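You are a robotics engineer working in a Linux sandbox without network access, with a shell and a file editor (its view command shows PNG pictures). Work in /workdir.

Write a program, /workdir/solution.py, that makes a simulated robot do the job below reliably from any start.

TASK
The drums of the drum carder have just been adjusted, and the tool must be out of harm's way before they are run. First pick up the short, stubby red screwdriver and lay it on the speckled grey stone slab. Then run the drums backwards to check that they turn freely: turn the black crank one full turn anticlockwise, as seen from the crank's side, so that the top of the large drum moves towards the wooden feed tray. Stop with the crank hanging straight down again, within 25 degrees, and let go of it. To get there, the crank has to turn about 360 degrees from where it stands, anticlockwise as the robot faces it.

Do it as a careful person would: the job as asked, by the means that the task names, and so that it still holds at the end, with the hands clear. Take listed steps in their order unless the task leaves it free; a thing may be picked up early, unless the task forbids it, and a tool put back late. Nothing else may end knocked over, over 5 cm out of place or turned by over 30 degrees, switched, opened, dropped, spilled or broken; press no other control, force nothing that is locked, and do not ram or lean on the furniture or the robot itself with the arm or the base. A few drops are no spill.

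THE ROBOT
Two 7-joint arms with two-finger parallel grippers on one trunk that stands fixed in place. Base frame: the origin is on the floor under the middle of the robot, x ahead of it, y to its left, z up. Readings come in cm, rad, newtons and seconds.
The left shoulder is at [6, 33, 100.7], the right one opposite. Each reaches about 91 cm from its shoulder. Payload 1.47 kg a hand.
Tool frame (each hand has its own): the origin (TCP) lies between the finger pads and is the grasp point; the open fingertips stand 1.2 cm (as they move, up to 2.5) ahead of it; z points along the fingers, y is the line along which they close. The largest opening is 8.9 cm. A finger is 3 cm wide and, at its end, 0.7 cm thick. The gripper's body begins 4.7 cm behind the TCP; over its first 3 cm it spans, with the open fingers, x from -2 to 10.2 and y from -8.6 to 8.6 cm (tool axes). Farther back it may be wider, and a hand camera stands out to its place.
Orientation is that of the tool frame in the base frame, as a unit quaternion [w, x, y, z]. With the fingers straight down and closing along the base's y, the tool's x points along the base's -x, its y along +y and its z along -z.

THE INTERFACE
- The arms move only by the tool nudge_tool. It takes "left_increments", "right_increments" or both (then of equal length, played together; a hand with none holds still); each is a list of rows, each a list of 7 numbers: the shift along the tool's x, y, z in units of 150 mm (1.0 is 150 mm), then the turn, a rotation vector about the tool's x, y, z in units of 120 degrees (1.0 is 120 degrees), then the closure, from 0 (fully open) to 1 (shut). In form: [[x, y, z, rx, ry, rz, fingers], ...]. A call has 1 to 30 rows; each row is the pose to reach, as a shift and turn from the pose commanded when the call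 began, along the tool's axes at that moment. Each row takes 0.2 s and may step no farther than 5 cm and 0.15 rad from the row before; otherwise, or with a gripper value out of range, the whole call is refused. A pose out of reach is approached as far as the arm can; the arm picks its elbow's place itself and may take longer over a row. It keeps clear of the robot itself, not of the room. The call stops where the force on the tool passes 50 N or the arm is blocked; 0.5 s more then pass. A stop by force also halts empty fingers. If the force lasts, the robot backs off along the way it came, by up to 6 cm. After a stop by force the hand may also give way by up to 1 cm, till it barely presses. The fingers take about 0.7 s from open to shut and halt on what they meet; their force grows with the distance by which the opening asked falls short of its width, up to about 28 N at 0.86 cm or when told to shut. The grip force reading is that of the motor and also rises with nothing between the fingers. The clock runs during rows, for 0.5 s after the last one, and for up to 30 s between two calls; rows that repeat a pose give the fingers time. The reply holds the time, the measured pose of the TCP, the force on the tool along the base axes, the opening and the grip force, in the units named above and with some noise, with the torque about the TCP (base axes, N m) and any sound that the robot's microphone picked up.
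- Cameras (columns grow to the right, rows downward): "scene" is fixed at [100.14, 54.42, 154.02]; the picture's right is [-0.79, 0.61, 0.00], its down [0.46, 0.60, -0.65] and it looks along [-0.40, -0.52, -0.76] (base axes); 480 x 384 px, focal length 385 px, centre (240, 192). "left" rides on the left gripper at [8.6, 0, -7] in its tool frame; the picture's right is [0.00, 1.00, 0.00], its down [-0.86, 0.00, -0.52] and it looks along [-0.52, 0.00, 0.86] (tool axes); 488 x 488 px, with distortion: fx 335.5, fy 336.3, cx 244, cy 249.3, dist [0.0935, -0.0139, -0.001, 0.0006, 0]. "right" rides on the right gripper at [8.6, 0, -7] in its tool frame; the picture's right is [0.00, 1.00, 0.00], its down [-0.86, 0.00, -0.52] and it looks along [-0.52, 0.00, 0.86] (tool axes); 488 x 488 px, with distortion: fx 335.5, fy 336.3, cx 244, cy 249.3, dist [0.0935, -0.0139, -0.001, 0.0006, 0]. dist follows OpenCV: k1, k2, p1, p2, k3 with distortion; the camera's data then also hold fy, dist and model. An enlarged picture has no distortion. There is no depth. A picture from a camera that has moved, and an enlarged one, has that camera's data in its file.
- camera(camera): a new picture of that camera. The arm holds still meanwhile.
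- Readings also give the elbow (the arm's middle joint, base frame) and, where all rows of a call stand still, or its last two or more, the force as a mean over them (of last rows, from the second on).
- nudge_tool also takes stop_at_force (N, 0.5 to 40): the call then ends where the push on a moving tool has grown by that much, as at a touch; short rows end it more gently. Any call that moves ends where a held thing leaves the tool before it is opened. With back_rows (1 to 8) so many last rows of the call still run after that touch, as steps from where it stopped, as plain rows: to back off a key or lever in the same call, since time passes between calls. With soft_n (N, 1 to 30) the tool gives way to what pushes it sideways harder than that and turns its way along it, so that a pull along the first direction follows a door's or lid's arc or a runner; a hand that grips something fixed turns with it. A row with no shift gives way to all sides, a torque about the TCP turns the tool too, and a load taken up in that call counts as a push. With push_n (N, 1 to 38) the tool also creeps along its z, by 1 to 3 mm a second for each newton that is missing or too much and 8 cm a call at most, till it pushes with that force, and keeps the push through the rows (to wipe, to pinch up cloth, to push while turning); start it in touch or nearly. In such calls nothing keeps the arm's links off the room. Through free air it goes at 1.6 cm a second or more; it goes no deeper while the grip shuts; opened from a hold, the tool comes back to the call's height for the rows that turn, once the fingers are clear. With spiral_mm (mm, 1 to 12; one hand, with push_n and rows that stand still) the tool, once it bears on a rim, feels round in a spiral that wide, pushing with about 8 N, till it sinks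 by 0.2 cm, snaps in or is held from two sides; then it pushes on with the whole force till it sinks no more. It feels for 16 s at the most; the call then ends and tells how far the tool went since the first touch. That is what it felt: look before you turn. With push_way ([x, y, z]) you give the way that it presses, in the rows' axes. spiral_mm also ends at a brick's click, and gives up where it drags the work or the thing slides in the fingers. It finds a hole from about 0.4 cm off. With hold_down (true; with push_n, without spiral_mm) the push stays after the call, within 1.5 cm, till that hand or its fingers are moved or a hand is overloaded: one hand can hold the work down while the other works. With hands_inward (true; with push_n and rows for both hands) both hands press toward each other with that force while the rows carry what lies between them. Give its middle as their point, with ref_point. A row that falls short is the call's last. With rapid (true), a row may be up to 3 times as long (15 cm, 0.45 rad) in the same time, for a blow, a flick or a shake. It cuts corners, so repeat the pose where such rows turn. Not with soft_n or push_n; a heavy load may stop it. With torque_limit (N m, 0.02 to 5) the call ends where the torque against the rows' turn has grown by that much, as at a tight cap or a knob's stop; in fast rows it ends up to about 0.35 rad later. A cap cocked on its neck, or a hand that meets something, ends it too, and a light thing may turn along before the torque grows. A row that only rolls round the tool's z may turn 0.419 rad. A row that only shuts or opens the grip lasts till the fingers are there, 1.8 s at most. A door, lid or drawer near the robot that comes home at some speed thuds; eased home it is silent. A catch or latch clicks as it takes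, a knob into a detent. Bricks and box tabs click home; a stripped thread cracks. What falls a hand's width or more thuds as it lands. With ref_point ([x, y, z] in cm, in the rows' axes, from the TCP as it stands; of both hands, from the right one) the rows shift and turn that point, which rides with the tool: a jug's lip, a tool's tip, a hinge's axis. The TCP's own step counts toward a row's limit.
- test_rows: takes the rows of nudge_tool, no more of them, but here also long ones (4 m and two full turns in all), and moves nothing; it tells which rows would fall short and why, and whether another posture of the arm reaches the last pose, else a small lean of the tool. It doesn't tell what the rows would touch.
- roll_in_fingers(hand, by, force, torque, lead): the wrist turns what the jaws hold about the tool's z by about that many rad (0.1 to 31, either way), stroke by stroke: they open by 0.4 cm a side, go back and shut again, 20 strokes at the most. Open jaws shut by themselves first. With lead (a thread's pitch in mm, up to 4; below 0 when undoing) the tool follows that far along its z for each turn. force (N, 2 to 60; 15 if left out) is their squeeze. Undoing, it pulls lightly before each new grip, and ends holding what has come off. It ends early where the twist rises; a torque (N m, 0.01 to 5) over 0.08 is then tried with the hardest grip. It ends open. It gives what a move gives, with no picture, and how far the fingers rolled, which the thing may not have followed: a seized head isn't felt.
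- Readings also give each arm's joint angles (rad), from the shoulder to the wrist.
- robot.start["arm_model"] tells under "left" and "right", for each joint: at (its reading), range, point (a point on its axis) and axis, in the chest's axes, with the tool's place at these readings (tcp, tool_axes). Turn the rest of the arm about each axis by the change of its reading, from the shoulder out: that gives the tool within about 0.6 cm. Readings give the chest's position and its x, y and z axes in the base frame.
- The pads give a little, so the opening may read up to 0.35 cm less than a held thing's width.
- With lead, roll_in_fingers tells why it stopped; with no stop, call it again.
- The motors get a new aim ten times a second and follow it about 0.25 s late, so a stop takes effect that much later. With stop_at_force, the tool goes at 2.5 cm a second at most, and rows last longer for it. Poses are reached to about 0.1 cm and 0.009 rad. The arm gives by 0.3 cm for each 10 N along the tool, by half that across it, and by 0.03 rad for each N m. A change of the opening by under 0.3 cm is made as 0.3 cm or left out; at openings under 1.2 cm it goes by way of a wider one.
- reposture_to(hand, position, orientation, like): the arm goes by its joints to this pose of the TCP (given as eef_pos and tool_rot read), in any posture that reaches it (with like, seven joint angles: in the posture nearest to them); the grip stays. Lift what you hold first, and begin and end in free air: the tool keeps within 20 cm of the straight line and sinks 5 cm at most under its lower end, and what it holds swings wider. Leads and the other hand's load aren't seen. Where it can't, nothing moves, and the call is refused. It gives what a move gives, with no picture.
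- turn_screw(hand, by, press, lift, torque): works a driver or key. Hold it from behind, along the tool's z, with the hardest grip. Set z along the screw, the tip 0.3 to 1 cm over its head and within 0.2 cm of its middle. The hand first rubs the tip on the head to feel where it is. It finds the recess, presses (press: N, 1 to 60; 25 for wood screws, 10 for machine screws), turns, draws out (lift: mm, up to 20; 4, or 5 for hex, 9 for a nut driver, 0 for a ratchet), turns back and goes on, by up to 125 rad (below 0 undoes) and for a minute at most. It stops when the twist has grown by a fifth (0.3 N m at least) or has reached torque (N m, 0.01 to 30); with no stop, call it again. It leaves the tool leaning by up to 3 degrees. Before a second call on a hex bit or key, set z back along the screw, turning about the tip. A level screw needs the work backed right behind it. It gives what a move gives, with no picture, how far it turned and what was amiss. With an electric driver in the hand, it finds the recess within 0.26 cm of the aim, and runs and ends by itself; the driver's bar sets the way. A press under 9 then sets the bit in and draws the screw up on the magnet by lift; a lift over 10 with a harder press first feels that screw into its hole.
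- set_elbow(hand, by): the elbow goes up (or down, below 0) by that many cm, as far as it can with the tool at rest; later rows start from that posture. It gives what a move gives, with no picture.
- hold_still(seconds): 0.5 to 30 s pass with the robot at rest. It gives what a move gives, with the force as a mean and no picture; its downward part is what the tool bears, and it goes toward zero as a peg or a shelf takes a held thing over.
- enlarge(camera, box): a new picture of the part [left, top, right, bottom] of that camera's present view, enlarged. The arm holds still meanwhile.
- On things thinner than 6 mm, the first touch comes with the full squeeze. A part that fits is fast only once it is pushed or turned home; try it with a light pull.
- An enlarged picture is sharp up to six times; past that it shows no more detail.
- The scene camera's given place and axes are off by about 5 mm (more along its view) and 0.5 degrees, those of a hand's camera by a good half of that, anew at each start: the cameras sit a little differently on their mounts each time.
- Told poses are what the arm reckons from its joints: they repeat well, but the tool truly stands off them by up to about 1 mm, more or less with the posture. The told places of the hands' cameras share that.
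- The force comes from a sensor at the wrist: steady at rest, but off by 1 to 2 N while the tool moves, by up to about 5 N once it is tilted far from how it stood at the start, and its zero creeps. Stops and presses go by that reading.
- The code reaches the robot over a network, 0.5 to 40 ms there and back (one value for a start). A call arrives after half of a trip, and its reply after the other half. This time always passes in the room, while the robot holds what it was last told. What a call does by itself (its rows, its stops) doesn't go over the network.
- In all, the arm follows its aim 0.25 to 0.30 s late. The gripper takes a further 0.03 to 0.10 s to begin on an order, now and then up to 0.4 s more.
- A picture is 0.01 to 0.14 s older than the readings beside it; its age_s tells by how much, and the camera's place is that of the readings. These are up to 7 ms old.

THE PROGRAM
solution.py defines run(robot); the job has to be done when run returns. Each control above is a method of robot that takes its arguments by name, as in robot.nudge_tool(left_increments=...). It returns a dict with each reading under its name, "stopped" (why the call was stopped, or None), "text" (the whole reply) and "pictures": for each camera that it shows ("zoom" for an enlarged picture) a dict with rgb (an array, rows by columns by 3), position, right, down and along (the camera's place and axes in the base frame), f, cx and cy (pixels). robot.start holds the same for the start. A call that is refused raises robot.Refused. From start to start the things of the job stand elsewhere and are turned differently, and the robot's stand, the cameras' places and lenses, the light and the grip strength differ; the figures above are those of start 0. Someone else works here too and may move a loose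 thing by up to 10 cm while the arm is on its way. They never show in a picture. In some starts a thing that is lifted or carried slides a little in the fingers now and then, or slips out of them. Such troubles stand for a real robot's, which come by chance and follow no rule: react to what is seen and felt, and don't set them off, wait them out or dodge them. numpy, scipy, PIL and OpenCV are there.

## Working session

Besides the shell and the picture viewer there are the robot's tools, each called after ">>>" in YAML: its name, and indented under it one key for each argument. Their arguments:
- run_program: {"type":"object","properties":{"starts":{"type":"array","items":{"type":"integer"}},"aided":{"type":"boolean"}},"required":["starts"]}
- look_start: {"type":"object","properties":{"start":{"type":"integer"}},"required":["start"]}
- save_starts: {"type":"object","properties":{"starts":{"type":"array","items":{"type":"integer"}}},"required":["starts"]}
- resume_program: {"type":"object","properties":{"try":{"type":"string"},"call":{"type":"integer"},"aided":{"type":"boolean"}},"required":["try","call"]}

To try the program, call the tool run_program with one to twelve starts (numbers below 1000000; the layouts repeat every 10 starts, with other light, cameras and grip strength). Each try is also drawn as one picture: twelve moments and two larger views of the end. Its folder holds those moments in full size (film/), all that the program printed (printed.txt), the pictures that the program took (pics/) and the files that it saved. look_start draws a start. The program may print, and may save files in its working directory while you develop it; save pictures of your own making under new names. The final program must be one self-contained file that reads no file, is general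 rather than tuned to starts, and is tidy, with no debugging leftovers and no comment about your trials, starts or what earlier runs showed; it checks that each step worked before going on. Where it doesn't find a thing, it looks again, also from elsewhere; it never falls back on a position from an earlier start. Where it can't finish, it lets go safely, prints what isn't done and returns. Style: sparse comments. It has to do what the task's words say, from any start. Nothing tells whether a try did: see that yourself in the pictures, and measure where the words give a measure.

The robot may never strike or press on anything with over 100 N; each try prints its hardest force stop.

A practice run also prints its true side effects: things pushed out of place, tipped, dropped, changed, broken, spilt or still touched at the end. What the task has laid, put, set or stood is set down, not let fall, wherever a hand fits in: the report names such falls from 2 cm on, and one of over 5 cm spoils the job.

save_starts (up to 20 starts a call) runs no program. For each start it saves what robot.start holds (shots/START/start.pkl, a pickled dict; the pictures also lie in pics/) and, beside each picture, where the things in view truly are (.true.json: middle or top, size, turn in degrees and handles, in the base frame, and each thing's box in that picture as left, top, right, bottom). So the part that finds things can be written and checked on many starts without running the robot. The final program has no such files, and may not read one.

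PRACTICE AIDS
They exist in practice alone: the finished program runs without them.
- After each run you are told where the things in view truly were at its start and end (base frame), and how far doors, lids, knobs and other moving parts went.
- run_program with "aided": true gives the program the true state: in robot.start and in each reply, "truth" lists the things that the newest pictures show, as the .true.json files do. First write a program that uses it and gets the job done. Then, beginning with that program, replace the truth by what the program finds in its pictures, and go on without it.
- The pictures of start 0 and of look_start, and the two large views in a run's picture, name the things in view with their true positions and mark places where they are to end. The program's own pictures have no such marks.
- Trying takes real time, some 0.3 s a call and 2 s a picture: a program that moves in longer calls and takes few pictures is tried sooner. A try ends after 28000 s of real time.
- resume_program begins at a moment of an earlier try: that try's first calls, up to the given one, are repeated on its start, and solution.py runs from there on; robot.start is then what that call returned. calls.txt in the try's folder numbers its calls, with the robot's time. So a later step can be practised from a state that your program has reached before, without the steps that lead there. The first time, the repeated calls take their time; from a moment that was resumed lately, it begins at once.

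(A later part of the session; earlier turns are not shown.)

```bash
cd /workdir && ls && wc -l p_*.py solution.py && cat p_plan.py
```

```text
aided_exp.py
build.py
dev.py
exp1.py
exp2.py
exp3.py
exp4.py
exp5.py
exp6.py
geo.py
kin.py
lib0.py
mock.py
mock2.py
p_driver.py
p_driver_v3.py
p_job.py
p_job_v1.py
p_job_v2.py
p_job_v3.py
p_plan.py
p_plan_v1.py
p_plan_v2.py
p_plan_v3.py
p_vision.py
p_vision_v3.py
pics
runs
sheet.py
shim.py
shots
solution.py
solution_v2.py
solution_v3.py
start0
summ.py
t1.py
t10.py
t11.py
t12.py
t13.py
t14.py
t15.py
t16.py
t17.py
t18.py
t19.py
t2.py
t20.py
t21.py
t22.py
t23.py
t24.py
t25.py
t26.py
t27.py
t28.py
t29.py
t3.py
t30.py
t31.py
t32.py
t33.py
t34.py
t35.py
t36.py
t37.py
t38.py
t39.py
t4.py
t40.py
t41.py
t42.pkl
t42.py
t43.py
t44.py
t5.py
t6.py
t7.py
t8.py
t9.py
tr.py
v
vis.py
   198 p_driver.py
   185 p_driver_v3.py
   469 p_job.py
   443 p_job_v1.py
   445 p_job_v2.py
   465 p_job_v3.py
   255 p_plan.py
   225 p_plan_v1.py
   254 p_plan_v2.py
   255 p_plan_v3.py
   349 p_vision.py
   349 p_vision_v3.py
  1265 solution.py
  5157 total
from p_driver import *
# ---


def aimed(azimuth, tilt, lean=0.0):
    """The tool's axes with the camera toward the azimuth and the fingers tilted that way from straight down."""
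    angles = np.stack(np.broadcast_arrays(azimuth, np.negative(lean), np.negative(tilt)), -1)
    return Rot.from_euler("ZXY", angles).as_matrix() * [1, -1, -1]


def swing_and_twist(rotation):
    """Splits the tool's axes into a turn about the vertical and a swing of the fingers from straight down."""
    axis = np.cross(-UP, rotation[..., 2])
    swing = unit(axis + 1e-12) * np.arccos(np.clip(-rotation[..., 2:, 2], -1, 1))
    twist = turned(-swing) @ rotation
    return swing, np.arctan2(twist[..., 1, 0], twist[..., 0, 0])


@lru_cache
def hand_points(opening):
    """Points on the fingers and on the rest of the hand, in the tool frame."""
    finger = finger_points(opening)
    body = [lattice((-x, x), (-5.1, 5.1), (z, z), gap=1.3) for z, x in ((-4.7, 2), (-6, 2.3), (-8.5, 2.7), (-12, 3.2))]
    body += [lattice((-5.5, -3), (-1.7, 1.7), (-12, -8.2), gap=1.8), lattice((7.4, 10.9), (-1.4, 1.4), (-10, -6.4), gap=2)]
    body += [arc(z, (0, 0), 4.4, np.arange(0, 360, 36))[:, ::-1] for z in (-15, -19, -24)]
    return np.vstack([finger, finger * [1, -1, 1]]), np.vstack(body)


def placed(points, positions, rotations):
    return positions[:, None] + points @ rotations.transpose(0, 2, 1)


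def way_out(rotation):
    """The direction in which the fingers come and go: between up and back, along their pads."""
    up = unit(UP - rotation[..., 2:, 1] * rotation[..., 1])
    return unit(up - rotation[..., 2])


def shortfall(value, least):
    return np.maximum(least - value, 0)


class Arm:
    """Tells how well tool poses suit an arm."""

    def __init__(self, hand, start):
        model = start["arm_model"][hand]
        self.hand = hand
        self.shoulder = start["chest position"] + np.array(model["point"][0]) @ start["chest axes"]
        self.roll_sense = -np.sign(np.dot(model["axis"][-1], model["tool_axes"][2]))

    def bearing(self, position):
        away = position - self.shoulder
        return np.arctan2(away[..., 1], away[..., 0])

    def wrist(self, positions, rotations):
        fingers = rotations[..., 2]
        inward = self.shoulder - positions
        return positions - 24.7 * fingers + 7.6 * unit(inward - fingers * (inward * fingers).sum(-1, keepdims=True))

    def reach_left(self, positions, rotations):
        return 64.9 - np.linalg.norm(self.wrist(positions, rotations) - self.shoulder, axis=-1)

    def drawn_in(self, positions, rotations):
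        """The positions, drawn level toward the shoulder where they lie out of reach."""
        inward = unit((self.shoulder - positions) * [1, 1, 0])
        return positions + 1.15 * inward * shortfall(self.reach_left(positions, rotations), 0.4)[:, None]

    def strain(self, positions, rotations, carder):
        """Zero where the arm reaches the pose with its last joint in range and its forearm off the carder."""
        twist = abs(wrapped(swing_and_twist(rotations)[1] - self.bearing(positions)))
        wrist = self.wrist(positions, rotations)
        inward = unit(self.shoulder - wrist)
        forearm = wrist + np.linspace(0, 24, 5)[:, None, None] * (inward + 0.2 * UP)
        bulge = 5.2 + 4 * abs(unit(np.cross(rotations[..., 2], inward))[:, 2])
        room = np.minimum(carder.clearance(forearm).min(0), wrist[:, 2] - carder.origin[2] - 3) - bulge
        return (0.3 * shortfall(self.reach_left(positions, rotations), 0.6) + 3 * shortfall(-twist, -2.4)
                + 0.3 * shortfall(room, 0))


def evolve(score, low, high):
    """The best row between the bounds, by differential evolution."""
    rows = rng.uniform(low, high, (500, len(low)))
    scores = score(rows)
    for _ in range(36):
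        best = np.argsort(-scores)[:36]
        rows, scores = rows[best], scores[best]
        first, second, third = rows[rng.integers(len(rows), size=(3, 48))]
        trials = np.clip(first + rng.uniform(0.3, 1.0, (48, 1)) * (second - third), low, high)
        rows, scores = np.vstack([rows, trials]), np.r_[scores, score(trials)]
    return rows[scores.argmax()]


@dataclass(frozen=True)
class Pinch:
    """A kind of grip: the stretch of the screwdriver that it takes and the widths that go with it."""

    stretch: tuple
    opening: float
    held: tuple
    camera_side: int = 1

    def fits(self, width):
        return self.held[0] < width < self.held[1]


PINCHES = [Pinch((-4.4, -1.3), opening, (0.3, 0.95)) for opening in (1.3, 1.7, 2.3, 3.1)]
PINCHES += [Pinch((1.5, 4.2), 4.6, (1.9, 3.4), side) for side in (1, -1)]


@dataclass
class Grasp:
    pinch: Pinch
    shape: np.ndarray
    position: np.ndarray
    rotation: np.ndarray
    held: Screwdriver
    hold: float
    score: float


def rate_grasps(arm, pinch, shapes, driver, ground, slab):
    """Poses and scores for rows of (place along the screwdriver, tilt, lean, skew); below zero won't do."""
    along, tilt, lean, skew = shapes.T
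    fingers, body = hand_points(pinch.opening)
    tip, side = tip_ahead(pinch.held[0]), pinch.camera_side
    rotations = driver.axes @ aimed(skew, tilt, lean) * [side, side, 1]
    axes = driver.axes @ turned(skew[:, None] * UP)
    up = np.cross(rotations[..., 1], axes[..., 0]) * side
    positions = driver.at(along) - 1.2 * up - tip * rotations[..., 2]
    tips = placed(fingers, positions, rotations)
    sunk = shortfall((tips[..., 2] - ground.height(tips)).min(1), 0.15 + tip - tip_ahead(pinch.opening))
    positions += up * (sunk / np.maximum(up[:, 2], 0.3))[:, None]

    # The screwdriver swings into line with the pads as they close.
    def in_line(stations):
        return driver.at(along)[:, None] + (stations - along[:, None])[..., None] * axes[:, None, :, 0]

    taken = (in_line(np.linspace(*pinch.stretch, 16)) - positions[:, None]) @ rotations
    inset = np.minimum(1.5 - abs(taken[..., 0]), tip - 0.1 - taken[..., 2])
    hold = np.clip(inset, 0, 0.6).mean(1) * np.ptp(pinch.stretch)
    swung = (ground.carder.clearance(in_line(np.array([-4.6, -0.6, 2, 4]))) - [0.3, 1.4, 1.4, 1.4]).min(1)

    points = placed(np.vstack([fingers, body]), positions, rotations)
    tips, rest = points[:, :len(fingers)], points[:, len(fingers):]
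    out = way_out(rotations)[:, None]
    room = np.min([ground.carder.clearance(points + back * out).min(1) + 0.03 * back for back in (0, 1.5, 4, 7)], 0)
    room = np.minimum(room, (rest[..., 2] - ground.height(rest)).min(1) - 1)
    spare = np.min([driver.distance(tips + back * out).min(1) for back in (0, 0.8)], 0)
    if pinch.stretch[1] < driver.COLLAR:
        nose = ((placed(fingers[fingers[:, 2] > tip - 0.5] * [1, 0, 1], positions, rotations)
                 - driver.at(along)[:, None]) @ axes)
        nose = driver.centre + (nose + along[:, None, None] * [1, 0, 0]) @ driver.axes.T
        spare = np.minimum(spare, driver.handle_distance(nose).min(1))

    onward = 8.0
    if slab is not None:
        swing = np.arccos(-rotations[:, 2, 2])
        onward = arm.reach_left(slab - 2 * heading(arm.bearing(slab)), aimed(arm.bearing(slab), swing))
    merit = (3 + np.minimum(hold, 0.9) + np.minimum(room, 0.9) + 1.5 * np.minimum(spare, 0.6) + np.minimum(swung, 0.2)
             + 0.12 * np.minimum(arm.reach_left(positions, rotations), 3) + 0.03 * np.clip(onward, -10, 8)
             - 0.6 * abs(skew) - 0.25 * abs(lean) - 0.1 * abs(tilt - 0.4 * side))
    fault = (shortfall(room, 0.1) + shortfall(spare, 0.22) + 3 * shortfall(hold, 0.1) + shortfall(swung, -0.5)
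             + arm.strain(positions, rotations, ground.carder)
             + 0.3 * shortfall(arm.reach_left(positions + 7 * out[:, 0], rotations), 0.3))
    return positions, rotations, hold, np.where(fault > 0, -fault, merit)


def plan_grasp(arm, driver, ground, slab, failed=()):
    """The best grasp of the screwdriver that is unlike those that failed, or None."""
    def best_of(pinch):
        def score(shapes):
            scores = rate_grasps(arm, pinch, shapes, driver, ground, slab)[-1]
            for other in failed:
                alike = (other.pinch.stretch == pinch.stretch) & (abs(shapes - other.shape)[:, 1:].max(1) < 0.25)
                scores[alike & (scores > 0)] *= 0.7
            return scores

        shape = evolve(score, (pinch.stretch[0] - 1, -1.1, -0.75, -0.7), (pinch.stretch[1] + 0.5, 1.3, 0.75, 0.7))
        (position,), (rotation,), (hold,), _ = rate_grasps(arm, pinch, shape[None], driver, ground, slab)
        held = Screwdriver(driver.at(shape[0]), driver.yaw + shape[3], driver.pitch)
        held.centre = held.at(-shape[0])
        return Grasp(pinch, shape, position, rotation, held, hold, score(shape[None])[0])

    best = max(map(best_of, PINCHES), key=lambda grasp: grasp.score)
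    return best if best.score > 0 else None


@dataclass
class Drag:
    hand: str
    position: np.ndarray
    rotation: np.ndarray
    way: np.ndarray
    score: float


def rate_drags(arm, shapes, driver, way, ground):
    """Poses and scores for rows of (place along the screwdriver, swing in x and y, twist, share of the way)."""
    along, twist, share = shapes[:, [0, 3, 4]].T
    rotations = turned(shapes[:, 1:4] * [1, 1, 0]) @ aimed(twist + arm.bearing(driver.centre), 0.0)
    points = placed(np.vstack(hand_points(0.0)), np.zeros((len(shapes), 3)), rotations)
    lowness = np.exp((points[..., 2:].min(1, keepdims=True) - points[..., 2:]) / 0.03)
    tops = driver.at(along) + np.outer(np.interp(along, *driver.HANDLE), UP)
    positions = tops - (points * lowness).sum(1) / lowness.sum(1)
    points += positions[:, None]
    drawn = np.outer(share, way)
    steps = [0 * drawn, drawn / 2, drawn, drawn + UP, UP + 0 * drawn, UP + 3 * way_out(rotations)]
    room = np.min([ground.carder.clearance(points + step[:, None]).min(1) for step in steps], 0)
    merit = (3 + np.minimum(room, 1.2) + 1.5 * share + 0.15 * np.minimum(arm.reach_left(positions, rotations), 3)
             - 0.5 * np.linalg.norm(shapes[:, 1:3], axis=1) - 0.1 * abs(twist) - 0.1 * abs(along - 2))
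    fault = shortfall(room, 0.25) + sum(arm.strain(positions + step, rotations, ground.carder) for step in (0, drawn))
    return positions, rotations, np.where(fault > 0, -fault, merit)


def plan_drag(arms, driver, way, ground):
    """How shut fingers can press on the handle and draw it along the way, or None."""
    def best_of(arm):
        shape = evolve(lambda shapes: rate_drags(arm, shapes, driver, way, ground)[-1],
                       (-0.4, -1.25, -1.25, -1.7, 0.3), (3.4, 1.25, 1.25, 1.7, 1))
        (position,), (rotation,), (score,) = rate_drags(arm, shape[None], driver, way, ground)
        return Drag(arm.hand, position, rotation, shape[4] * way, score)

    best = max(map(best_of, arms), key=lambda drag: drag.score * (1.15 if drag.hand == "left" else 1))
    return best if best.score > 0 else None


def plan_laying(arm, grasp, slab, carder):
    """The tool's pose that lays the held screwdriver level near the slab's middle, and how it then lies; or None."""
    spots = slab + [0 * UP, *(radius * heading(angle) for radius in (1.5, 3, 4.5) for angle in np.arange(8) * np.pi / 4)]
    turns = np.radians(np.arange(-180, 180, 6))
    index, turn = (grid.ravel() for grid in np.meshgrid(np.arange(len(spots)), turns))
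    centres, yaws = spots[index] + Screwdriver.REST * UP, grasp.held.yaw + turn
    carried = turned(yaws[:, None] * UP) @ grasp.held.axes.T
    positions, rotations = centres + carried @ (grasp.position - grasp.held.centre), carried @ grasp.rotation
    points = placed(np.vstack(hand_points(grasp.pinch.opening)), positions, rotations)
    positions[:, 2] += shortfall(points[..., 2].min(1), slab[2] + 0.1)
    body = placed(np.outer([-4.6, -0.6, 2, 4], [1, 0, 0]), centres, turned(yaws[:, None] * UP))
    room = np.minimum(carder.clearance(points).min(1), carder.clearance(body).min(1) - 1.5)
    reach_left = arm.reach_left(positions, rotations)
    merit = (0.5 * np.minimum(room, 3) + 0.2 * np.minimum(reach_left, 4) - 0.15 * np.maximum(reach_left - 35, 0)
             - 0.6 * abs(turn) - 0.15 * ((spots[index] - slab) ** 2).sum(1))
    merit[(room < 0.15) | (arm.strain(positions, rotations, carder) > 0)] = -np.inf
    k = merit.argmax()
    return (positions[k], rotations[k], Screwdriver(centres[k], yaws[k])) if merit[k] > -np.inf else None


def plan_look(arm, spot, azimuth, carder):
    """A pose from which the hand's camera has the spot in view beyond the fingers."""
    back = np.arange(12, 40, 2.0)
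    positions = spot + 15 * UP - np.outer(back, heading(azimuth))
    rotations = aimed(azimuth, np.arctan2(back, 26) + 0.36)
    room = carder.clearance(placed(np.vstack(hand_points(OPEN)), positions, rotations)).min(1)
    usable = np.flatnonzero((room > 2) & (arm.strain(positions, rotations, carder) == 0))
    return (positions[usable[0]], rotations[usable[0]]) if len(usable) else None
```

```bash
cd /workdir && cat p_job.py
```

```text
from p_plan import *
# ---


class Unfinished(Exception):
    """A step that could not be done."""


class Slipped(Exception):
    """The screwdriver has left the fingers."""


class Body:
    """Moves the arms, works the fingers and takes the pictures."""

    def __init__(self, robot):
        self.robot, self.readings = robot, robot.start
        self.arms = {hand: Arm(hand, robot.start) for hand in HANDS}
        self.opening = dict.fromkeys(HANDS, OPEN)

    def pose(self, hand):
        return tool_pose(self.readings, hand)

    def width(self, hand):
        return self.readings[hand + "_width"]

    def contorted(self, hand):
        """Whether the wrist is bent backwards or a link is rolled far round."""
        joints = np.array(self.readings[hand + "_joint angles"])
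        return joints[5] < 0 or abs(joints[0:5:2]).max() > 2.2

    def view(self, camera):
        picture = self.robot.camera(camera=camera)["pictures"][camera]
        return View(picture, camera, self.readings) if camera in HANDS else View(picture)

    def play(self, hand, start, positions, rotations, **options):
        """One call from the pose commanded last through these poses; tells whether it ran to its end."""
        shifts = (positions - start[0]) @ start[1] / 15
        turns = Rot.from_matrix(start[1].T @ rotations).as_rotvec() / np.radians(120)
        rows = np.column_stack([shifts, turns, np.full(len(shifts), 1 - self.opening[hand] / OPEN)])
        self.readings = self.robot.nudge_tool(**{hand + "_increments": rows.tolist()}, **options)
        return not self.readings["stopped"]

    def set_fingers(self, hand, opening):
        self.opening[hand] = opening
        for _ in range(3):
            position, rotation = self.pose(hand)
            if self.play(hand, (position, rotation), np.array([position] * 4), np.array([rotation] * 4)):
                return

    def reposture(self, hand, position, rotation):
        """Goes there with the elbow up and all joints far from their stops."""
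        orientation = np.roll(Rot.from_matrix(rotation).as_quat(), 1)
        self.readings = self.robot.reposture_to(hand=hand, position=position.tolist(), orientation=orientation.tolist(),
                                                like=[0, 0.15, 0, 1.7, 0, 1.2, 0])

    def route(self, hand, position, rotation, lifts, step):
        """Poses on the way to a goal, by way of points that far out from its start and its end."""
        arm, (start, facing) = self.arms[hand], self.pose(hand)
        swings, twists = swing_and_twist(np.array([facing, rotation]))
        bearings = arm.bearing(np.array([start, position]))
        # Twists are counted as the last joint is wound, so that the tool never turns through its stop.
        wound = np.array([0 if self.contorted(hand) else arm.roll_sense * self.readings[hand + "_joint angles"][-1], 0])
        twists = bearings + wound + wrapped(twists - bearings - wound)
        ends = np.column_stack([[start, position], swings, twists])
        outs = np.pad(way_out(np.array([facing, rotation])), ((0, 0), (0, 4)))
        poses = []
        for first, last in chain(ends[0], *(end + lift * out for end, lift, out in zip(ends, lifts, outs) if lift), ends[1]):
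            change = last - first
            count = max(np.linalg.norm(change[:3]) / step, (np.linalg.norm(change[3:6]) + abs(change[6])) / 0.11)
            poses += list(np.linspace(first, last, int(count) + 2)[1:])
        poses = np.array(poses)
        rotations = turned(poses[:, 3:6]) @ aimed(poses[:, 6], 0.0)
        return arm.drawn_in(poses[:, :3], rotations), rotations

    def move(self, hand, position, rotation, lifts=(0, 0), step=3.5, **options):
        """Tells whether the tool got there."""
        positions, rotations = self.route(hand, position, rotation, lifts, step)
        for rows in np.array_split(np.arange(len(positions)), len(positions) // 21 + 1):
            if not self.play(hand, self.pose(hand), positions[rows], rotations[rows], **options):
                return False
            there, facing = self.pose(hand)
            askew = Rot.from_matrix(facing.T @ rotations[rows[-1]]).magnitude()
            if np.linalg.norm(there - positions[rows[-1]]) > 1 or askew > 0.035:
                return False
        return True

    def travel(self, hand, position, rotation, carder, load=(), step=3.5):
        """Moves by the lowest way that keeps the hand and its load clear of the carder and the bench."""
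        points = np.vstack([*hand_points(round(self.width(hand), 1)), *load])

        def crowding(lifts):
            positions, rotations = self.route(hand, position, rotation, lifts, 0.8)
            swept = placed(points, positions, rotations)
            room = np.minimum(carder.clearance(swept), swept[..., 2] - carder.origin[2] - Ground.SLAB_THICKNESS).min(1)
            near_ends = [room[end] + 0.3 * np.linalg.norm(positions - positions[end], axis=1) for end in (0, -1)]
            return shortfall(room, np.minimum(np.minimum(*near_ends), 2.5) - 0.2).max()

        choices = sorted(product((0, 2, 4, 7, 10, 15, 22), repeat=2), key=lambda lifts: lifts[0] + 1.5 * lifts[1])
        clear = next((lifts for lifts in choices if crowding(lifts) == 0), None)
        return self.move(hand, position, rotation, clear or min(choices, key=crowding), step)


class Job:
    def __init__(self, robot):
        self.body = Body(robot)
        self.carder = self.mounts = self.slab = self.grasp = None
        self.carder_views = {}
        self.failed_grasps = []

    def rest_pose(self, hand):
        return self.body.arms[hand].shoulder + [46, 0, 18], aimed(0.0, 0.2)

    def park(self, hand):
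        """Takes the hand to its rest, and the arm back to its usual posture."""
        position, rotation = self.rest_pose(hand)
        if self.body.travel(hand, position, rotation, self.carder) and not self.body.contorted(hand):
            return
        here, facing = self.body.pose(hand)
        self.body.travel(hand, np.r_[here[:2], position[2]], facing, self.carder)
        if self.body.pose(hand)[0][2] < position[2] - 12:
            raise Unfinished(f"the {hand} arm could not be raised")
        self.body.reposture(hand, position, rotation)

    def reach(self, hand, position, rotation):
        """Travels there, by way of the rest if the arm's posture is a hindrance; tells whether it arrived."""
        if not self.body.contorted(hand) and self.body.travel(hand, position, rotation, self.carder):
            return True
        self.park(hand)
        return any(self.body.travel(hand, position, rotation, self.carder) for _ in range(2))

    def go(self, hand, position, rotation, opening=None):
        """Travels there; the fingers narrow before the way and widen after it."""
        if opening is not None and opening < self.body.opening[hand]:
            self.body.set_fingers(hand, opening)
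        if not self.reach(hand, position, rotation):
            raise Unfinished(f"the {hand} arm did not get where it had to")
        if opening is not None and opening > self.body.opening[hand]:
            self.body.set_fingers(hand, opening)

    def raise_hands(self):
        for hand in HANDS:
            position, rotation = self.body.pose(hand)
            self.body.move(hand, np.r_[position[:2], self.rest_pose(hand)[0][2]], rotation)
            try:
                self.body.reposture(hand, *self.rest_pose(hand))
            except self.body.robot.Refused:
                self.park(hand)

    def look(self, hand, survey=None):
        """A picture from the hand; the first one of a survey's name also goes into the fit of the carder."""
        view = self.body.view(hand)
        if survey and survey not in self.carder_views:
            views = {**self.carder_views, survey: view}
            carder, mounts, found = best_fit(fit_carder(guess, self.mounts, views.values(), 0.6)
                                             for guess in scattered([self.carder], 1.5, 16))
            if found > 0.75:
                self.carder, self.mounts, self.carder_views = carder, mounts, views
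        return view.mounted(self.mounts[hand])

    def find_carder(self):
        start = self.body.readings
        scene = View(start["pictures"]["scene"])
        views = [View(start["pictures"][hand], hand, start) for hand in HANDS]
        for shift, least in ((None, 0.9), ((3, -5, 7), 0.88), ((-3, 12, 6), 0.85), ((5, -7, 0), 0.8)):
            if shift:
                for hand in HANDS:
                    position, rotation = self.body.pose(hand)
                    self.body.move(hand, position + shift, rotation)
                scene, views = self.body.view("scene"), [self.body.view(hand) for hand in HANDS]
            carder, mounts, found = best_fit(fit_carder(guess, {view.hand: find_mount(view) for view in views}, views, 1.5)
                                             for guess in scattered(list(guess_carders(scene)), 2.5, 25))
            if found > least:
                self.carder, self.mounts = carder, mounts
                self.carder_views = {view.hand: view for view in views}
                self.slab = Ground(scene, carder).slab_middle()
                return
        raise Unfinished("the carder was not found")

    def looks_at(self, spots):
        """Takes the left hand to a view of each spot in turn."""
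        arm, seen = self.body.arms["left"], []
        for spot in spots:
            if any(np.linalg.norm(spot - other) < 4 for other in seen):
                continue
            seen.append(spot)
            azimuth, survey = arm.bearing(spot), None
            if self.carder.covers(spot):
                spot = self.carder.to_base([self.carder.to_own(spot)[0], 25, 6])
                azimuth, survey = self.carder.place[3], "tray"
            pose = plan_look(arm, spot, azimuth, self.carder)
            if pose and self.reach("left", *pose):
                yield self.look("left", survey)

    def bench_spots(self):
        """A sweep of the bench beside the tray."""
        return self.carder.to_base([(x, y, 1.3) for x, y in ((16, 36), (-2, 36), (-6, 22), (-20, 22), (-18, 38), (-30, 32))])

    def find_slab(self, views):
        """Brings the slab's place up to date by the first view that shows it."""
        for view in views:
            middle = Ground(view, self.carder).slab_middle(self.slab)
            if middle is not None:
                self.slab = middle
                return True
        return False

    def screwdriver_in(self, view, near):
        ground = Ground(view, self.carder)
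        fits = [fit_handle(view, outline, ground) for outline in red_outlines(view)]
        drivers = [driver for driver, cost in fits if cost < 0.75]
        return min(drivers, key=lambda driver: np.linalg.norm(driver.centre - near), default=None), ground

    def red_spots(self, near):
        """Where the scene camera shows red of about the handle's size, the nearest first."""
        view = self.body.view("scene")
        ground, spots = Ground(view, self.carder), []
        for outline in red_outlines(view):
            level = ground.height(view.on_level(outline, ground.bench + 6).mean(0)) + Screwdriver.REST
            rim = view.on_level(outline, level)
            if np.ptp(rim, axis=0).max() < 12:
                spots.append(rim.mean(0))
        return sorted(spots, key=lambda spot: np.linalg.norm(spot - near))

    def find_screwdriver(self, near, from_here):
        def spots():
            yield near
            yield from self.red_spots(near)[:3]
            yield from self.carder.to_base([(x, 23, 6) for x in (10, 17, 24)])
            yield from self.bench_spots()

        def views():
            if from_here:
                yield self.look("left")
            yield from self.looks_at(spots())

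        for view in views():
            driver, ground = self.screwdriver_in(view, near)
            if driver:
                return driver, ground
        raise Unfinished("the screwdriver was not found")

    def back_out(self, hand, distance):
        position, rotation = self.body.pose(hand)
        self.body.move(hand, position + distance * way_out(rotation), rotation, step=2)

    def draw_out(self, driver, ground):
        """Draws the screwdriver with a fingertip to where it is easier to take; tells where that is."""
        goal = (15.3, 23.5, 0) if self.carder.covers(driver.centre) else (0, 37, 0)
        way = (self.carder.to_base(goal) - driver.centre) * [1, 1, 0]
        way /= max(1, np.linalg.norm(way) / 10)
        drag = plan_drag(self.body.arms.values(), driver, way, ground) if np.linalg.norm(way) > 1 else None
        if drag is None:
            return None
        hand, rotation = drag.hand, drag.rotation
        if hand == "right":
            self.park("left")
        self.go(hand, drag.position + UP + 6 * way_out(rotation), rotation, 0.0)
        if (self.body.move(hand, drag.position + 1.2 * UP, rotation, step=0.5, stop_at_force=4)
                and not self.body.move(hand, drag.position - 0.6 * UP, rotation, step=0.25, stop_at_force=3)):
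            self.body.move(hand, self.body.pose(hand)[0] + drag.way, rotation, step=0.4,
                           push_n=4, push_way=(-UP @ rotation).tolist())
        self.body.move(hand, self.body.pose(hand)[0] + UP, rotation, step=0.3)
        self.back_out(hand, 6)
        if hand == "right":
            self.park("right")
        return driver.centre + drag.way

    def pick_up(self, grasp, driver):
        """Closes in step by step, watching the screwdriver; tells whether the fingers have it."""
        out, shift = way_out(grasp.rotation), np.zeros(3)
        self.go("left", grasp.position + 7 * out, grasp.rotation, grasp.pinch.opening)
        for back in (7, 2.2, 0):
            goal = grasp.position + shift + back * out
            if back < 7:
                self.body.move("left", goal, grasp.rotation, step=0.5, stop_at_force=5)
            view = self.look("left")
            seen = self.screwdriver_in(view, driver.centre)[0]
            in_place = seen.gap_to(driver) < (0.6 if back else 1.0) if seen else shows_handle(view, driver)
            if not in_place:
                break
            if back < 7 and np.linalg.norm(self.body.pose("left")[0] - goal) > 0.9:
                self.failed_grasps.append(grasp)
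                break
            if seen:
                shift = (seen.at(grasp.shape[0]) - driver.at(grasp.shape[0])) * [1, 1, 0]
        else:
            self.body.set_fingers("left", 0.0)
            if grasp.pinch.fits(self.body.width("left")):
                self.grasp = grasp
                return True
            self.failed_grasps.append(grasp)
            self.body.set_fingers("left", grasp.pinch.opening)
        self.back_out("left", 8 - back)
        return False

    def check_hold(self):
        if self.body.readings["stopped"]:
            self.body.set_fingers("left", 0.0)
        if not self.grasp.pinch.fits(self.body.width("left")):
            raise Slipped

    def lift(self):
        self.back_out("left", 4)
        self.check_hold()

    def carry(self, position, rotation):
        load = (self.grasp.held.surface() - self.grasp.position) @ self.grasp.rotation
        for _ in range(3):
            arrived = self.body.travel("left", position, rotation, self.carder, load, step=2)
            self.check_hold()
            if arrived:
                return
        raise Unfinished("the way was blocked with the screwdriver in the hand")

    def touch_down(self, position, rotation):
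        """Lowers the screwdriver till it bears on what is under it."""
        for force in (4, 10):
            self.body.move("left", position - 0.4 * UP, rotation, step=0.4, stop_at_force=force)
            self.check_hold()
            if self.body.pose("left")[0][2] < position[2] + 0.5:
                return

    def release(self):
        self.body.set_fingers("left", self.grasp.pinch.opening)
        self.grasp = None
        self.back_out("left", 10)

    def lay_on_slab(self):
        """Carries the screwdriver to the slab, which it keeps an eye on, and sets it down; tells where."""
        def views():
            yield self.look("left")
            yield self.body.view("scene")
            self.carry(position + 16 * way_out(rotation), rotation)
            yield self.look("left")

        def over_stone():
            return tries_left == 0 or Ground(self.look("left"), self.carder).carries(laid, 1 + 0.4 * tries_left)

        self.lift()
        for tries_left in range(5, -1, -1):
            aimed_at = self.slab
            laying = plan_laying(self.body.arms["left"], self.grasp, aimed_at, self.carder)
            if laying is None:
                raise Unfinished("the slab is out of reach")
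            position, rotation, laid = laying
            self.carry(position + 4 * UP, rotation)
            if not self.find_slab(views()) or np.linalg.norm(self.slab - aimed_at) > (2.5 if tries_left > 2 else 4):
                continue
            self.body.move("left", position + 1.2 * UP, rotation, step=0.7, stop_at_force=8)
            self.check_hold()
            if over_stone():
                self.touch_down(position, rotation)
                if over_stone():
                    self.release()
                    return laid.centre
            self.lift()
        raise Unfinished("no clear place on the slab was found")

    def lies_on_slab(self, driver, ground):
        middle = ground.slab_middle(self.slab)
        central = middle is not None and np.linalg.norm(middle - driver.centre) < 4
        return abs(driver.pitch) < 0.15 and (central or ground.carries(driver, 1.8))

    def put_screwdriver_away(self):
        if self.slab is None and not self.find_slab(self.looks_at(self.bench_spots())):
            raise Unfinished("the slab was not found")
        near, from_here, laid = self.carder.to_base([15, 23, 6]), False, False
        drags = misses = 0
        for _ in range(50):
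            driver, ground = self.find_screwdriver(near, from_here)
            if laid and self.lies_on_slab(driver, ground):
                self.park("left")
                return
            near, from_here, laid = driver.centre, True, False
            grasp = plan_grasp(self.body.arms["left"], driver, ground, self.slab, self.failed_grasps)
            if drags < 8 and (grasp is None or grasp.hold < 0.3 or misses > 1):
                drawn_to = self.draw_out(driver, ground)
                if drawn_to is not None:
                    near, from_here, drags, misses = drawn_to, False, drags + 1, 0
                    continue
            if grasp is None:
                raise Unfinished("the screwdriver lies where the fingers cannot get at it")
            if not self.pick_up(grasp, driver):
                misses += 1
                continue
            drags = misses = 0
            try:
                near, laid = self.lay_on_slab(), True
            except Slipped:
                near = self.body.pose("left")[0]
                near[2] = ground.height(near) + Screwdriver.REST
                self.release()
        raise Unfinished("the screwdriver did not come to lie on the slab")

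    def crank_pose(self, angles):
        """The right hand's pose on the crank's grip, from above and leaning away from the carder."""
        rotation = aimed(self.carder.place[3] + np.pi, np.radians(-15))
        return self.carder.crank_point(angles, -7.2) - 1.1 * rotation[:, 2], rotation

    def measure_crank(self, expected):
        """The crank's angle, counted so that it is nearest to the expected one."""
        (grip,), rotation = self.crank_pose(expected)
        (lowest,), _ = self.crank_pose(0.0)
        for position in (np.r_[grip[:2], max(lowest[2] + 28, grip[2] + 14)], grip - 12 * rotation[:, 2], lowest + 36 * UP):
            self.go("right", position, rotation)
            angle = find_crank(self.look("right", "crank"), self.carder)
            if angle is not None:
                return expected + wrapped(angle - expected)
        raise Unfinished("the crank was not found")

    def wind(self, angle, goal):
        """Takes the crank's grip, turns it toward the goal and lets go; tells how far the hand got."""
        (grip,), rotation = self.crank_pose(angle)
        self.go("right", grip - 12 * rotation[:, 2], rotation, 4.4)
        self.body.move("right", grip - 3 * rotation[:, 2], rotation, step=2)
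        if self.body.move("right", grip, rotation, step=0.5, stop_at_force=8):
            self.body.set_fingers("right", 0.0)
            stops = np.linspace(angle, goal, int(abs(goal - angle) / 0.8) + 2)
            for first, last in chain(*stops):
                if not 1.2 < self.body.width("right") < 2.8:
                    break
                positions = self.crank_pose(np.linspace(first, last, 10))[0]
                angle = last
                if not self.body.play("right", (positions[0], rotation), positions[1:], np.array([rotation] * 9),
                                      stop_at_force=20):
                    break
            self.body.set_fingers("right", 4.4)
        self.body.move("right", self.body.pose("right")[0] - 12 * rotation[:, 2], rotation, step=2)
        return angle

    def turn_crank(self):
        angle = self.measure_crank(0.0)
        goal = 2 * np.pi + np.clip(angle, -0.2, 0.2)
        for _ in range(4):
            angle = self.measure_crank(self.wind(angle, goal))
            if abs(angle - goal) < 0.12:
                self.park("right")
                return
        raise Unfinished(f"the crank stands {abs(np.degrees(goal - angle)):.0f} degrees off a full turn")

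    def let_go(self):
        """Puts a held screwdriver back where it was taken, frees the crank and raises the hands."""
        if self.grasp:
            with suppress(Slipped, Unfinished):
                self.carry(self.grasp.position + 4 * way_out(self.grasp.rotation), self.grasp.rotation)
            with suppress(Slipped):
                self.touch_down(self.grasp.position, self.grasp.rotation)
            self.release()
        if self.body.opening["right"] < self.body.width("right") - 1:
            self.body.set_fingers("right", 4.4)
            self.back_out("right", 10)
        for hand in HANDS if self.carder else ():
            self.park(hand)


def run(robot):
    job = Job(robot)
    to_do = ["lay the screwdriver on the slab", "turn the crank once anticlockwise"]
    try:
        job.find_carder()
        job.raise_hands()
        for step in (job.put_screwdriver_away, job.turn_crank):
            step()
            to_do.pop(0)
    except (Unfinished, robot.Refused) as trouble:
        with suppress(Unfinished, robot.Refused):
            job.let_go()
        print(f"Not done: {'; '.join(to_do)} ({trouble}).")
```

```bash
cd /workdir && cat p_driver.py; cat exp5.py; echo ------; cat exp6.py; echo -----; cat build.py; cat shim.py
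```

```text
from p_vision import *
# ---


class Screwdriver:
    """Its axis points from the tip to the end of the handle."""

    REST = 1.33
    TIP, COLLAR, END = -4.85, -0.95, 4.66
    HANDLE = np.array([(COLLAR, 0.75), (-0.42, 1.29), (-0.3, 1.29), (0.33, 0.92), (0.82, 0.92), (1.9, 1.33),
                       (3.95, 1.33), (END, 1.0)]).T

    def __init__(self, centre, yaw, pitch=0.0):
        self.centre, self.yaw, self.pitch = np.array(centre, float), yaw, pitch
        self.axes = turned(yaw * UP) @ turned([0, -pitch, 0])
        self.axis = self.axes[:, 0]

    def at(self, along):
        return self.centre + np.multiply.outer(along, self.axis)

    def handle_distance(self, points):
        along, side, up = np.moveaxis((points - self.centre) @ self.axes, -1, 0)
        off = np.maximum(abs(side), 0.5 * abs(side) + 0.866 * abs(up)) - np.interp(along, *self.HANDLE)
        return np.maximum(off, np.maximum(self.COLLAR - along, along - self.END))

    def distance(self, points):
        """From these points to the whole screwdriver, with its corners rounded out."""
        along = np.clip((points - self.centre) @ self.axis, self.TIP, self.END)
        radius = np.interp(along, [-1.4, -0.85, -0.4, 0.3, 0.8, 1.8], [0.3, 1.5, 1.5, 1.1, 1.1, 1.55])
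        return np.linalg.norm(points - self.at(along), axis=-1) - radius

    def surface(self):
        ring = arc(0, (0, 0), 1.4, np.arange(0, 360, 45)) @ self.axes.T
        return np.vstack([self.at(np.linspace(self.TIP, self.COLLAR, 4))] + [self.at(x) + ring for x in (-0.4, 2, self.END)])

    def clearance(self, carder):
        """How far its shaft and collar are from touching the carder."""
        collar = self.at(-0.4) + arc(0, (0, 0), 1.35, np.arange(90, 271, 30)) @ self.axes.T
        return min(carder.clearance(self.at(np.linspace(self.TIP, self.COLLAR, 12))).min() - 0.3, carder.clearance(collar).min())

    def gap_to(self, other):
        ends = np.array([self.TIP, self.END])
        return np.linalg.norm(self.at(ends) - other.at(ends), axis=1).max()


def redness(colours):
    return colours @ np.array([1, -1.5, 0.5], np.float32)


def red_outlines(view):
    """Outlines of the patches that have the handle's brick red."""
    red = redness(view.log)
    mask = morphed(red > 0.3, cv2.MORPH_OPEN, 1).astype(np.uint8)
    outlines = []
    for contour in cv2.findContours(mask, cv2.RETR_EXTERNAL, cv2.CHAIN_APPROX_NONE)[0]:
        if cv2.contourArea(contour) > 30:
            patch = cv2.fillPoly(0 * mask, [contour], 1) > 0
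            if np.median(red[patch]) < 0.73 and np.median(view.log[patch, 0]) > 4.2:
                outlines.append(contour[:, 0].astype(float))
    return outlines


def outline_rays(view, outline):
    """Rays through the part of an outline that nothing cuts off, set on the edge to a fraction of a pixel."""
    outward = unit(np.roll(outline, 3, 0) - np.roll(outline, -3, 0) + 1e-9)[:, ::-1] * [1, -1]
    outward *= np.sign(((outline - outline.mean(0)) * outward).sum())
    colours = np.exp(sample(view.log, outline[:, None] + np.linspace(-2, 3.5, 12)[:, None] * outward[:, None]))
    change = colours[:, :1] - colours[:, -1:]
    share = np.clip(((colours - colours[:, -1:]) * change).sum(-1) / ((change ** 2).sum(-1) + 1), 0, 1)
    edge = outline + (share.sum(1, keepdims=True) / 2 - 2.25) * outward
    free = view.shows(edge + 2 * outward)
    return view.rays(edge[free][::max(1, len(outline) // 90)]) if free.mean() > 0.55 else None


def fit_handle(view, outline, ground):
    """The screwdriver whose handle has this outline, and how badly it fits."""
    level = ground.height(view.on_level(outline, ground.bench + 4).mean(0)) + Screwdriver.REST
    level = ground.height(view.on_level(outline, level).mean(0)) + Screwdriver.REST
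    rim = view.on_level(outline, level)
    _, sides, angle = cv2.minAreaRect(rim[:, :2].astype(np.float32))
    rays = outline_rays(view, outline) if 3 < max(sides) < 14 and 1.5 < min(sides) < 8 else None
    if rays is None:
        return None, np.inf
    slack = max(1.0, np.ptp(outline, axis=0).max() / 80)

    def fitted(build, guess, leaning=False):
        def misses(change):
            driver = build(guess + change)
            depths = (rays @ (driver.at(1.7) - view.eye))[:, None] + np.linspace(-3.6, 3.6, 49)
            gaps = driver.handle_distance(view.eye + depths[..., None] * rays[:, None]).min(1)
            off_wall = [driver.clearance(ground.carder) / 0.25] * (len(rays) // 8) if leaning else []
            return np.r_[gaps / depths[:, 24] * view.focal[0] / slack, off_wall]

        fit = least_squares(misses, 0 * guess, loss="cauchy", max_nfev=30, ftol=1e-3)
        return build(guess + fit.x), fit.cost / len(rays)

    def resting(p, rise=0.0):
        """With the end of its handle on the ground and its tip raised by that angle."""
        return Screwdriver([p[0], p[1], level + 3.95 * np.sin(rise) + Screwdriver.REST * (np.cos(rise) - 1)], p[2], -rise)

    yaws = np.radians(angle + np.arange(0, 360, 90))
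    flat, cost = min((fitted(resting, np.r_[(rim.mean(0) - 1.9 * heading(yaw))[:2], yaw]) for yaw in yaws),
                     key=itemgetter(1))
    if ground.carder.clearance(flat.at(np.linspace(flat.TIP, flat.COLLAR, 9))).min() < -0.25:
        flat, cost = min((fitted(lambda p: resting(p, p[3]), np.r_[flat.centre[:2], flat.yaw, rise], leaning=True)
                          for rise in (0.13, 0.42)), key=itemgetter(1))
    if cost < 0.3:
        return flat, cost
    half_width = np.sqrt(np.linalg.eigvalsh(np.cov(rays.T))[1])
    middle = view.eye + unit(rays.mean(0)) * 1.15 / half_width
    loose, loose_cost = min((fitted(lambda p: Screwdriver(p[:3], *p[3:]), np.r_[middle - 1.9 * heading(yaw), yaw, pitch])
                             for yaw in yaws for pitch in (-0.3, 0.3)), key=itemgetter(1))
    propped = loose.gap_to(flat) > 1.2 and -1 < loose.centre[2] - ground.bench < 16 and abs(loose.pitch) < 1
    return (loose, loose_cost) if propped and loose_cost < 0.5 * cost else (flat, cost)


def shows_handle(view, driver):
    """Whether the view is red where this screwdriver's handle should be."""
    pixels = view.project(driver.at(np.linspace(-0.3, 4.2, 16)))
    red = redness(sample(view.log, pixels))[view.shows(pixels)] > 0.3
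    return len(red) > 0 and red.mean() > 0.8


def morphed(mask, operation, radius):
    kernel = cv2.getStructuringElement(cv2.MORPH_ELLIPSE, (2 * radius + 1,) * 2)
    return cv2.morphologyEx(mask.astype(np.uint8), operation, kernel) > 0


class Ground:
    """The bench from above, with what one view shows of the slab."""

    CELL, CORNER, SLAB_THICKNESS = 0.4, np.array([15.0, -50.0]), 1.6

    def __init__(self, view, carder):
        self.carder, self.bench = carder, carder.origin[2]
        self.top = self.bench + self.SLAB_THICKNESS
        cells = np.stack(np.meshgrid(np.arange(240), np.arange(300)), -1)
        self.places = np.dstack([self.CORNER + self.CELL * cells, np.full(cells.shape[:2], self.top)])
        pixels = view.project(self.places)
        colours = sample(view.log, pixels)
        light = colours.mean(-1)
        known = view.shows(pixels) & ((self.places - view.eye) @ view.axes[:, 2] > 3) & (redness(colours) < 0.25)
        known = morphed(known, cv2.MORPH_ERODE, 1)
        grain = np.minimum(abs(light - cv2.medianBlur(light, 5)) * 1000, 255)
        if view.hand:
            grain[light > np.log(240)] = 60  # glare wipes out the speckles
        self.speckle = cv2.medianBlur(grain.astype(np.uint8), 9)
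        stone = known & (abs(colours[..., 0] - colours[..., 2]) < 0.33) & (abs(colours[..., 1] - light) < 0.1)
        stone &= (cv2.medianBlur(light, 5) > 4.35) & (self.speckle > 20)
        sight = view.eye - self.places[stone]
        sight = self.places[stone] + sight / sight[:, 2:] * np.arange(3, 19, 3)[:, None, None]
        stone[stone] = (carder.clearance(sight).min(0) > 1) & ~carder.covers(sight[0])
        stone = morphed(morphed(stone, cv2.MORPH_CLOSE, 2), cv2.MORPH_OPEN, 2)
        self.stone = stone | (~known & morphed(stone, cv2.MORPH_CLOSE, 14))
        self.known, self.bare = known, morphed(known & ~stone, cv2.MORPH_OPEN, 3)

    def height(self, points):
        cells = np.clip(np.rint((points[..., :2] - self.CORNER) / self.CELL), 0, [239, 299]).astype(int)
        beside = np.where(self.stone[cells[..., 1], cells[..., 0]], self.top, self.bench)
        return np.where(self.carder.covers(points), self.bench + Carder.TRAY_FLOOR, beside)

    def slab_middle(self, expected=None):
        """The slab's middle, or None; what is hidden round the expected middle counts as stone."""
        stone = self.stone
        if expected is not None:
            stone = stone | (~self.known & (np.linalg.norm(self.places - expected, axis=-1) < 9.5))
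        count, labels = cv2.connectedComponents(morphed(stone, cv2.MORPH_OPEN, 4).astype(np.uint8))
        patches = [labels == label for label in range(1, count)]
        for patch in sorted(patches, key=np.sum, reverse=True):
            hull = cv2.convexHull(cv2.findNonZero(patch.astype(np.uint8)))
            moments = cv2.moments(hull)
            area, seen = moments["m00"], patch & self.known
            if (150 < area * self.CELL ** 2 < 560 and patch.sum() > 0.65 * area and seen.sum() > 0.2 * area
                    and np.median(self.speckle[seen]) > 32):
                return np.r_[self.CORNER + self.CELL * np.array([moments["m10"], moments["m01"]]) / area, self.top]
        return None

    def carries(self, driver, margin):
        """Whether there is stone all round the screwdriver, as far as this view shows."""
        body = driver.at(np.linspace(driver.TIP + 1, driver.END, 6))
        near = np.linalg.norm(self.places[..., None, :2] - body[:, :2], axis=-1).min(-1) < margin
        return (self.stone | ~self.known)[near].mean() > 0.6 and not self.bare[near].any()


def find_crank(view, carder):
    """The crank's angle, anticlockwise from straight down, or None."""
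    angles = np.radians(np.arange(-180, 180, 0.5))
    grip = np.stack([carder.crank_point(angles, along) for along in np.linspace(-3, -8.5, 8)], 1)
    arm = np.stack([carder.crank_point(angles, -radius / 9, radius) for radius in np.linspace(3.5, 9, 5)], 1)
    contrasts = []
    for part, half_width in ((grip, 0.95), (arm, 1.1)):
        across = unit(np.cross(part[:, -1:] - part[:, :1], part - view.eye))
        offsets = half_width * np.array([-1.45, 1.45, -0.7, 0.7])[:, None]
        pixels = view.project(part[:, :, None] + offsets * across[:, :, None])
        light = sample(view.log, pixels).mean(-1)
        contrasts.append(np.clip(light[..., :2] - light[..., 2:], -0.5, 0.5).mean(-1) * view.shows(pixels).all(-1))
    score = gaussian_filter1d(np.hstack(contrasts).mean(1), 3, mode="wrap")
    return angles[score.argmax()] if score.max() > 0.2 else None

def run(robot):
    import types
    start = pickle.load(open('/workdir/shots/%d/start.pkl' % START, 'rb'))
    now = robot.start
    fake = types.SimpleNamespace(start=start)
    job = Job(fake); job.body.robot = robot
    job.find_carder()
    job.body.readings = robot.hold_still(seconds=0.5)
    job.body.opening['left'] = job.body.width('left')
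    for t in job.body.robot.camera(camera='left')['truth']:
        if 'stubby' in t['name']: _log('TRUTH', t)
    try:
        job.put_screwdriver_away()
    except Exception:
        _log(traceback.format_exc())
------

_state = {'drops': 0}
_carry = Job.carry
_r = np.random.default_rng()
def _c(self, position, rotation):
    B = self.body
    if _state['drops'] < 3:
        _state['drops'] += 1
        load = (self.grasp.held.surface() - self.grasp.position) @ self.grasp.rotation
        want = _r.uniform(0.5, 7.5)
        mv = Body.move
        def part(s, hand, p, R, lift=(0,0), step=3.5, **o):
            P, Q = s.route(hand, p, R, lift, 0.3)
            C = self.carder.to_own(P + Q @ ((self.grasp.held.centre - self.grasp.position) @ self.grasp.rotation))
            n = int(np.argmin(abs(C[:, 0] - want))); idx = np.unique(np.linspace(0, n, min(30, n // 4 + 2)).astype(int))
            return s.play(hand, s.pose(hand), P[idx], Q[idx])
        if self.carder.covers(self.grasp.held.centre):
            Body.move = part; B.travel('left', position, rotation, self.carder, load, step=2); Body.move = mv
            _log('FORCED DROP', want, self.carder.to_own(B.pose('left')[0]))
            B.set_fingers('left', 2.0); B.set_fingers('left', 0.0); self.check_hold()
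    return _carry(self, position, rotation)
Job.carry = _c
Job.turn_crank = lambda self: None
-----
import sys
out=open('p_vision.py').read().rstrip('\n')+'\n'
for n in ('p_driver.py','p_plan.py','p_job.py'):
    out+='\n\n'+open(n).read().split('# ---\n',1)[1].strip('\n')+'\n'
if 'dev' in sys.argv: out+=open('shim.py').read()
open('solution.py','w').write(out)
print(out.count('\n'),'lines')


import functools, pickle, time, traceback
np.set_printoptions(precision=2, suppress=True, linewidth=200)
def _log(*a):
    with open('log.txt', 'a') as f: print(*a, file=f)
def _s(x):
    if isinstance(x, Grasp): return f'G[{x.pinch.stretch[0]:.1f} w{x.pinch.opening} s{x.pinch.camera_side} {x.shape[0]:.1f} {np.degrees(x.shape[1:]).round()} hold {x.hold:.2f} sc {x.score:.2f}]'
    if isinstance(x, Drag): return f'DR[{x.hand} way {x.way @ _J.carder.axes} z {x.rotation[:,2] @ _J.carder.axes} at {_J.carder.to_own(x.position)} sc {x.score:.1f}]'
    if isinstance(x, Screwdriver): return f'D[{x.centre} own {_J.carder.to_own(x.centre)} yaw {np.degrees(x.yaw):.1f} pitch {np.degrees(x.pitch):.1f}]'
    if isinstance(x, Carder): return f'C[{x.origin} {np.degrees(x.place[3]):.2f}]'
    if isinstance(x, (Ground, View, Job, Body, Arm, dict)): return '.'
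    if isinstance(x, (tuple, list)): return '(' + ', '.join(map(_s, x)) + ')'
    if isinstance(x, np.ndarray) and x.ndim > 1: return '#'
    if isinstance(x, float): return f'{x:.2f}'
    return str(x)
def _wrap(owner, name, args=True):
    f = getattr(owner, name) if owner else globals()[name]
    @functools.wraps(f)
    def g(*a, **k):
        try: r = f(*a, **k)
        except Exception as e:
            _log(name, 'RAISED', repr(e)); raise
        _log(name, _s(a) if args else '', '->', _s(r)); return r
    setattr(owner, name, g) if owner else globals().__setitem__(name, g)
for _n in ('best_fit', 'fit_handle', 'plan_grasp', 'plan_laying', 'plan_drag', 'find_crank', 'shows_handle'): _wrap(None, _n, False)
for _n in ('slab_middle', 'carries'): _wrap(Ground, _n, False)
for _n in ('pick_up', 'lay_on_slab', 'draw_out', 'measure_crank', 'wind', 'red_spots'): _wrap(Job, _n, False)
_play, _view, _init, _run, _move = Body.play, Body.view, Job.__init__, run, Body.move
def _p(self, hand, start, positions, rotations, **o):
    r = _play(self, hand, start, positions, rotations, **o); R = self.readings
    _log(f"   {R['clock']:.1f} {hand[0]} n{len(positions)} {positions[-1]} err {np.linalg.norm(self.pose(hand)[0]-positions[-1]):.2f} w {self.width(hand)} F {R[hand+'_force']} {o.get('stop_at_force','')} q {np.array(R[hand+'_joint angles'][:3]).round(1)} {R['stopped'] or ''}")
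    return r
_count = [0]
def _v(self, camera):
    o = self.robot.camera(camera=camera); picture = o['pictures'][camera]; _count[0] += 1
    T = {t['name']: t for t in o.get('truth') or []}
    _log('view', _count[0], camera, *[f"TRUE {n[:6]} {T[n]['centre']} yaw {T[n].get('yaw')} tilt {T[n].get('tilt')}" for n in ('stubby screwdriver', 'granite slab') if n in T])
    pickle.dump({'pic': picture, 'cam': camera, 'last': {k: v for k, v in self.readings.items() if k != 'pictures'}, 'truth': o.get('truth'),
                 'place': _J.carder and _J.carder.place, 'mounts': _J.mounts}, open(f'v{_count[0]:02d}.pkl', 'wb'))
    return View(picture, camera, self.readings) if camera in HANDS else View(picture)
def _i(self, robot):
    global _J
    _J = self; _init(self, robot)
def _m(self, hand, position, rotation, lift=(0, 0), step=3.5, **o):
    if any(lift): _log('   lift', lift)
    return _move(self, hand, position, rotation, lift, step, **o)
Body.play, Body.view, Job.__init__, Body.move = _p, _v, _i, _m
def run(robot):
    try: _run(robot)
    except Exception:
        _log(traceback.format_exc()); raise
```

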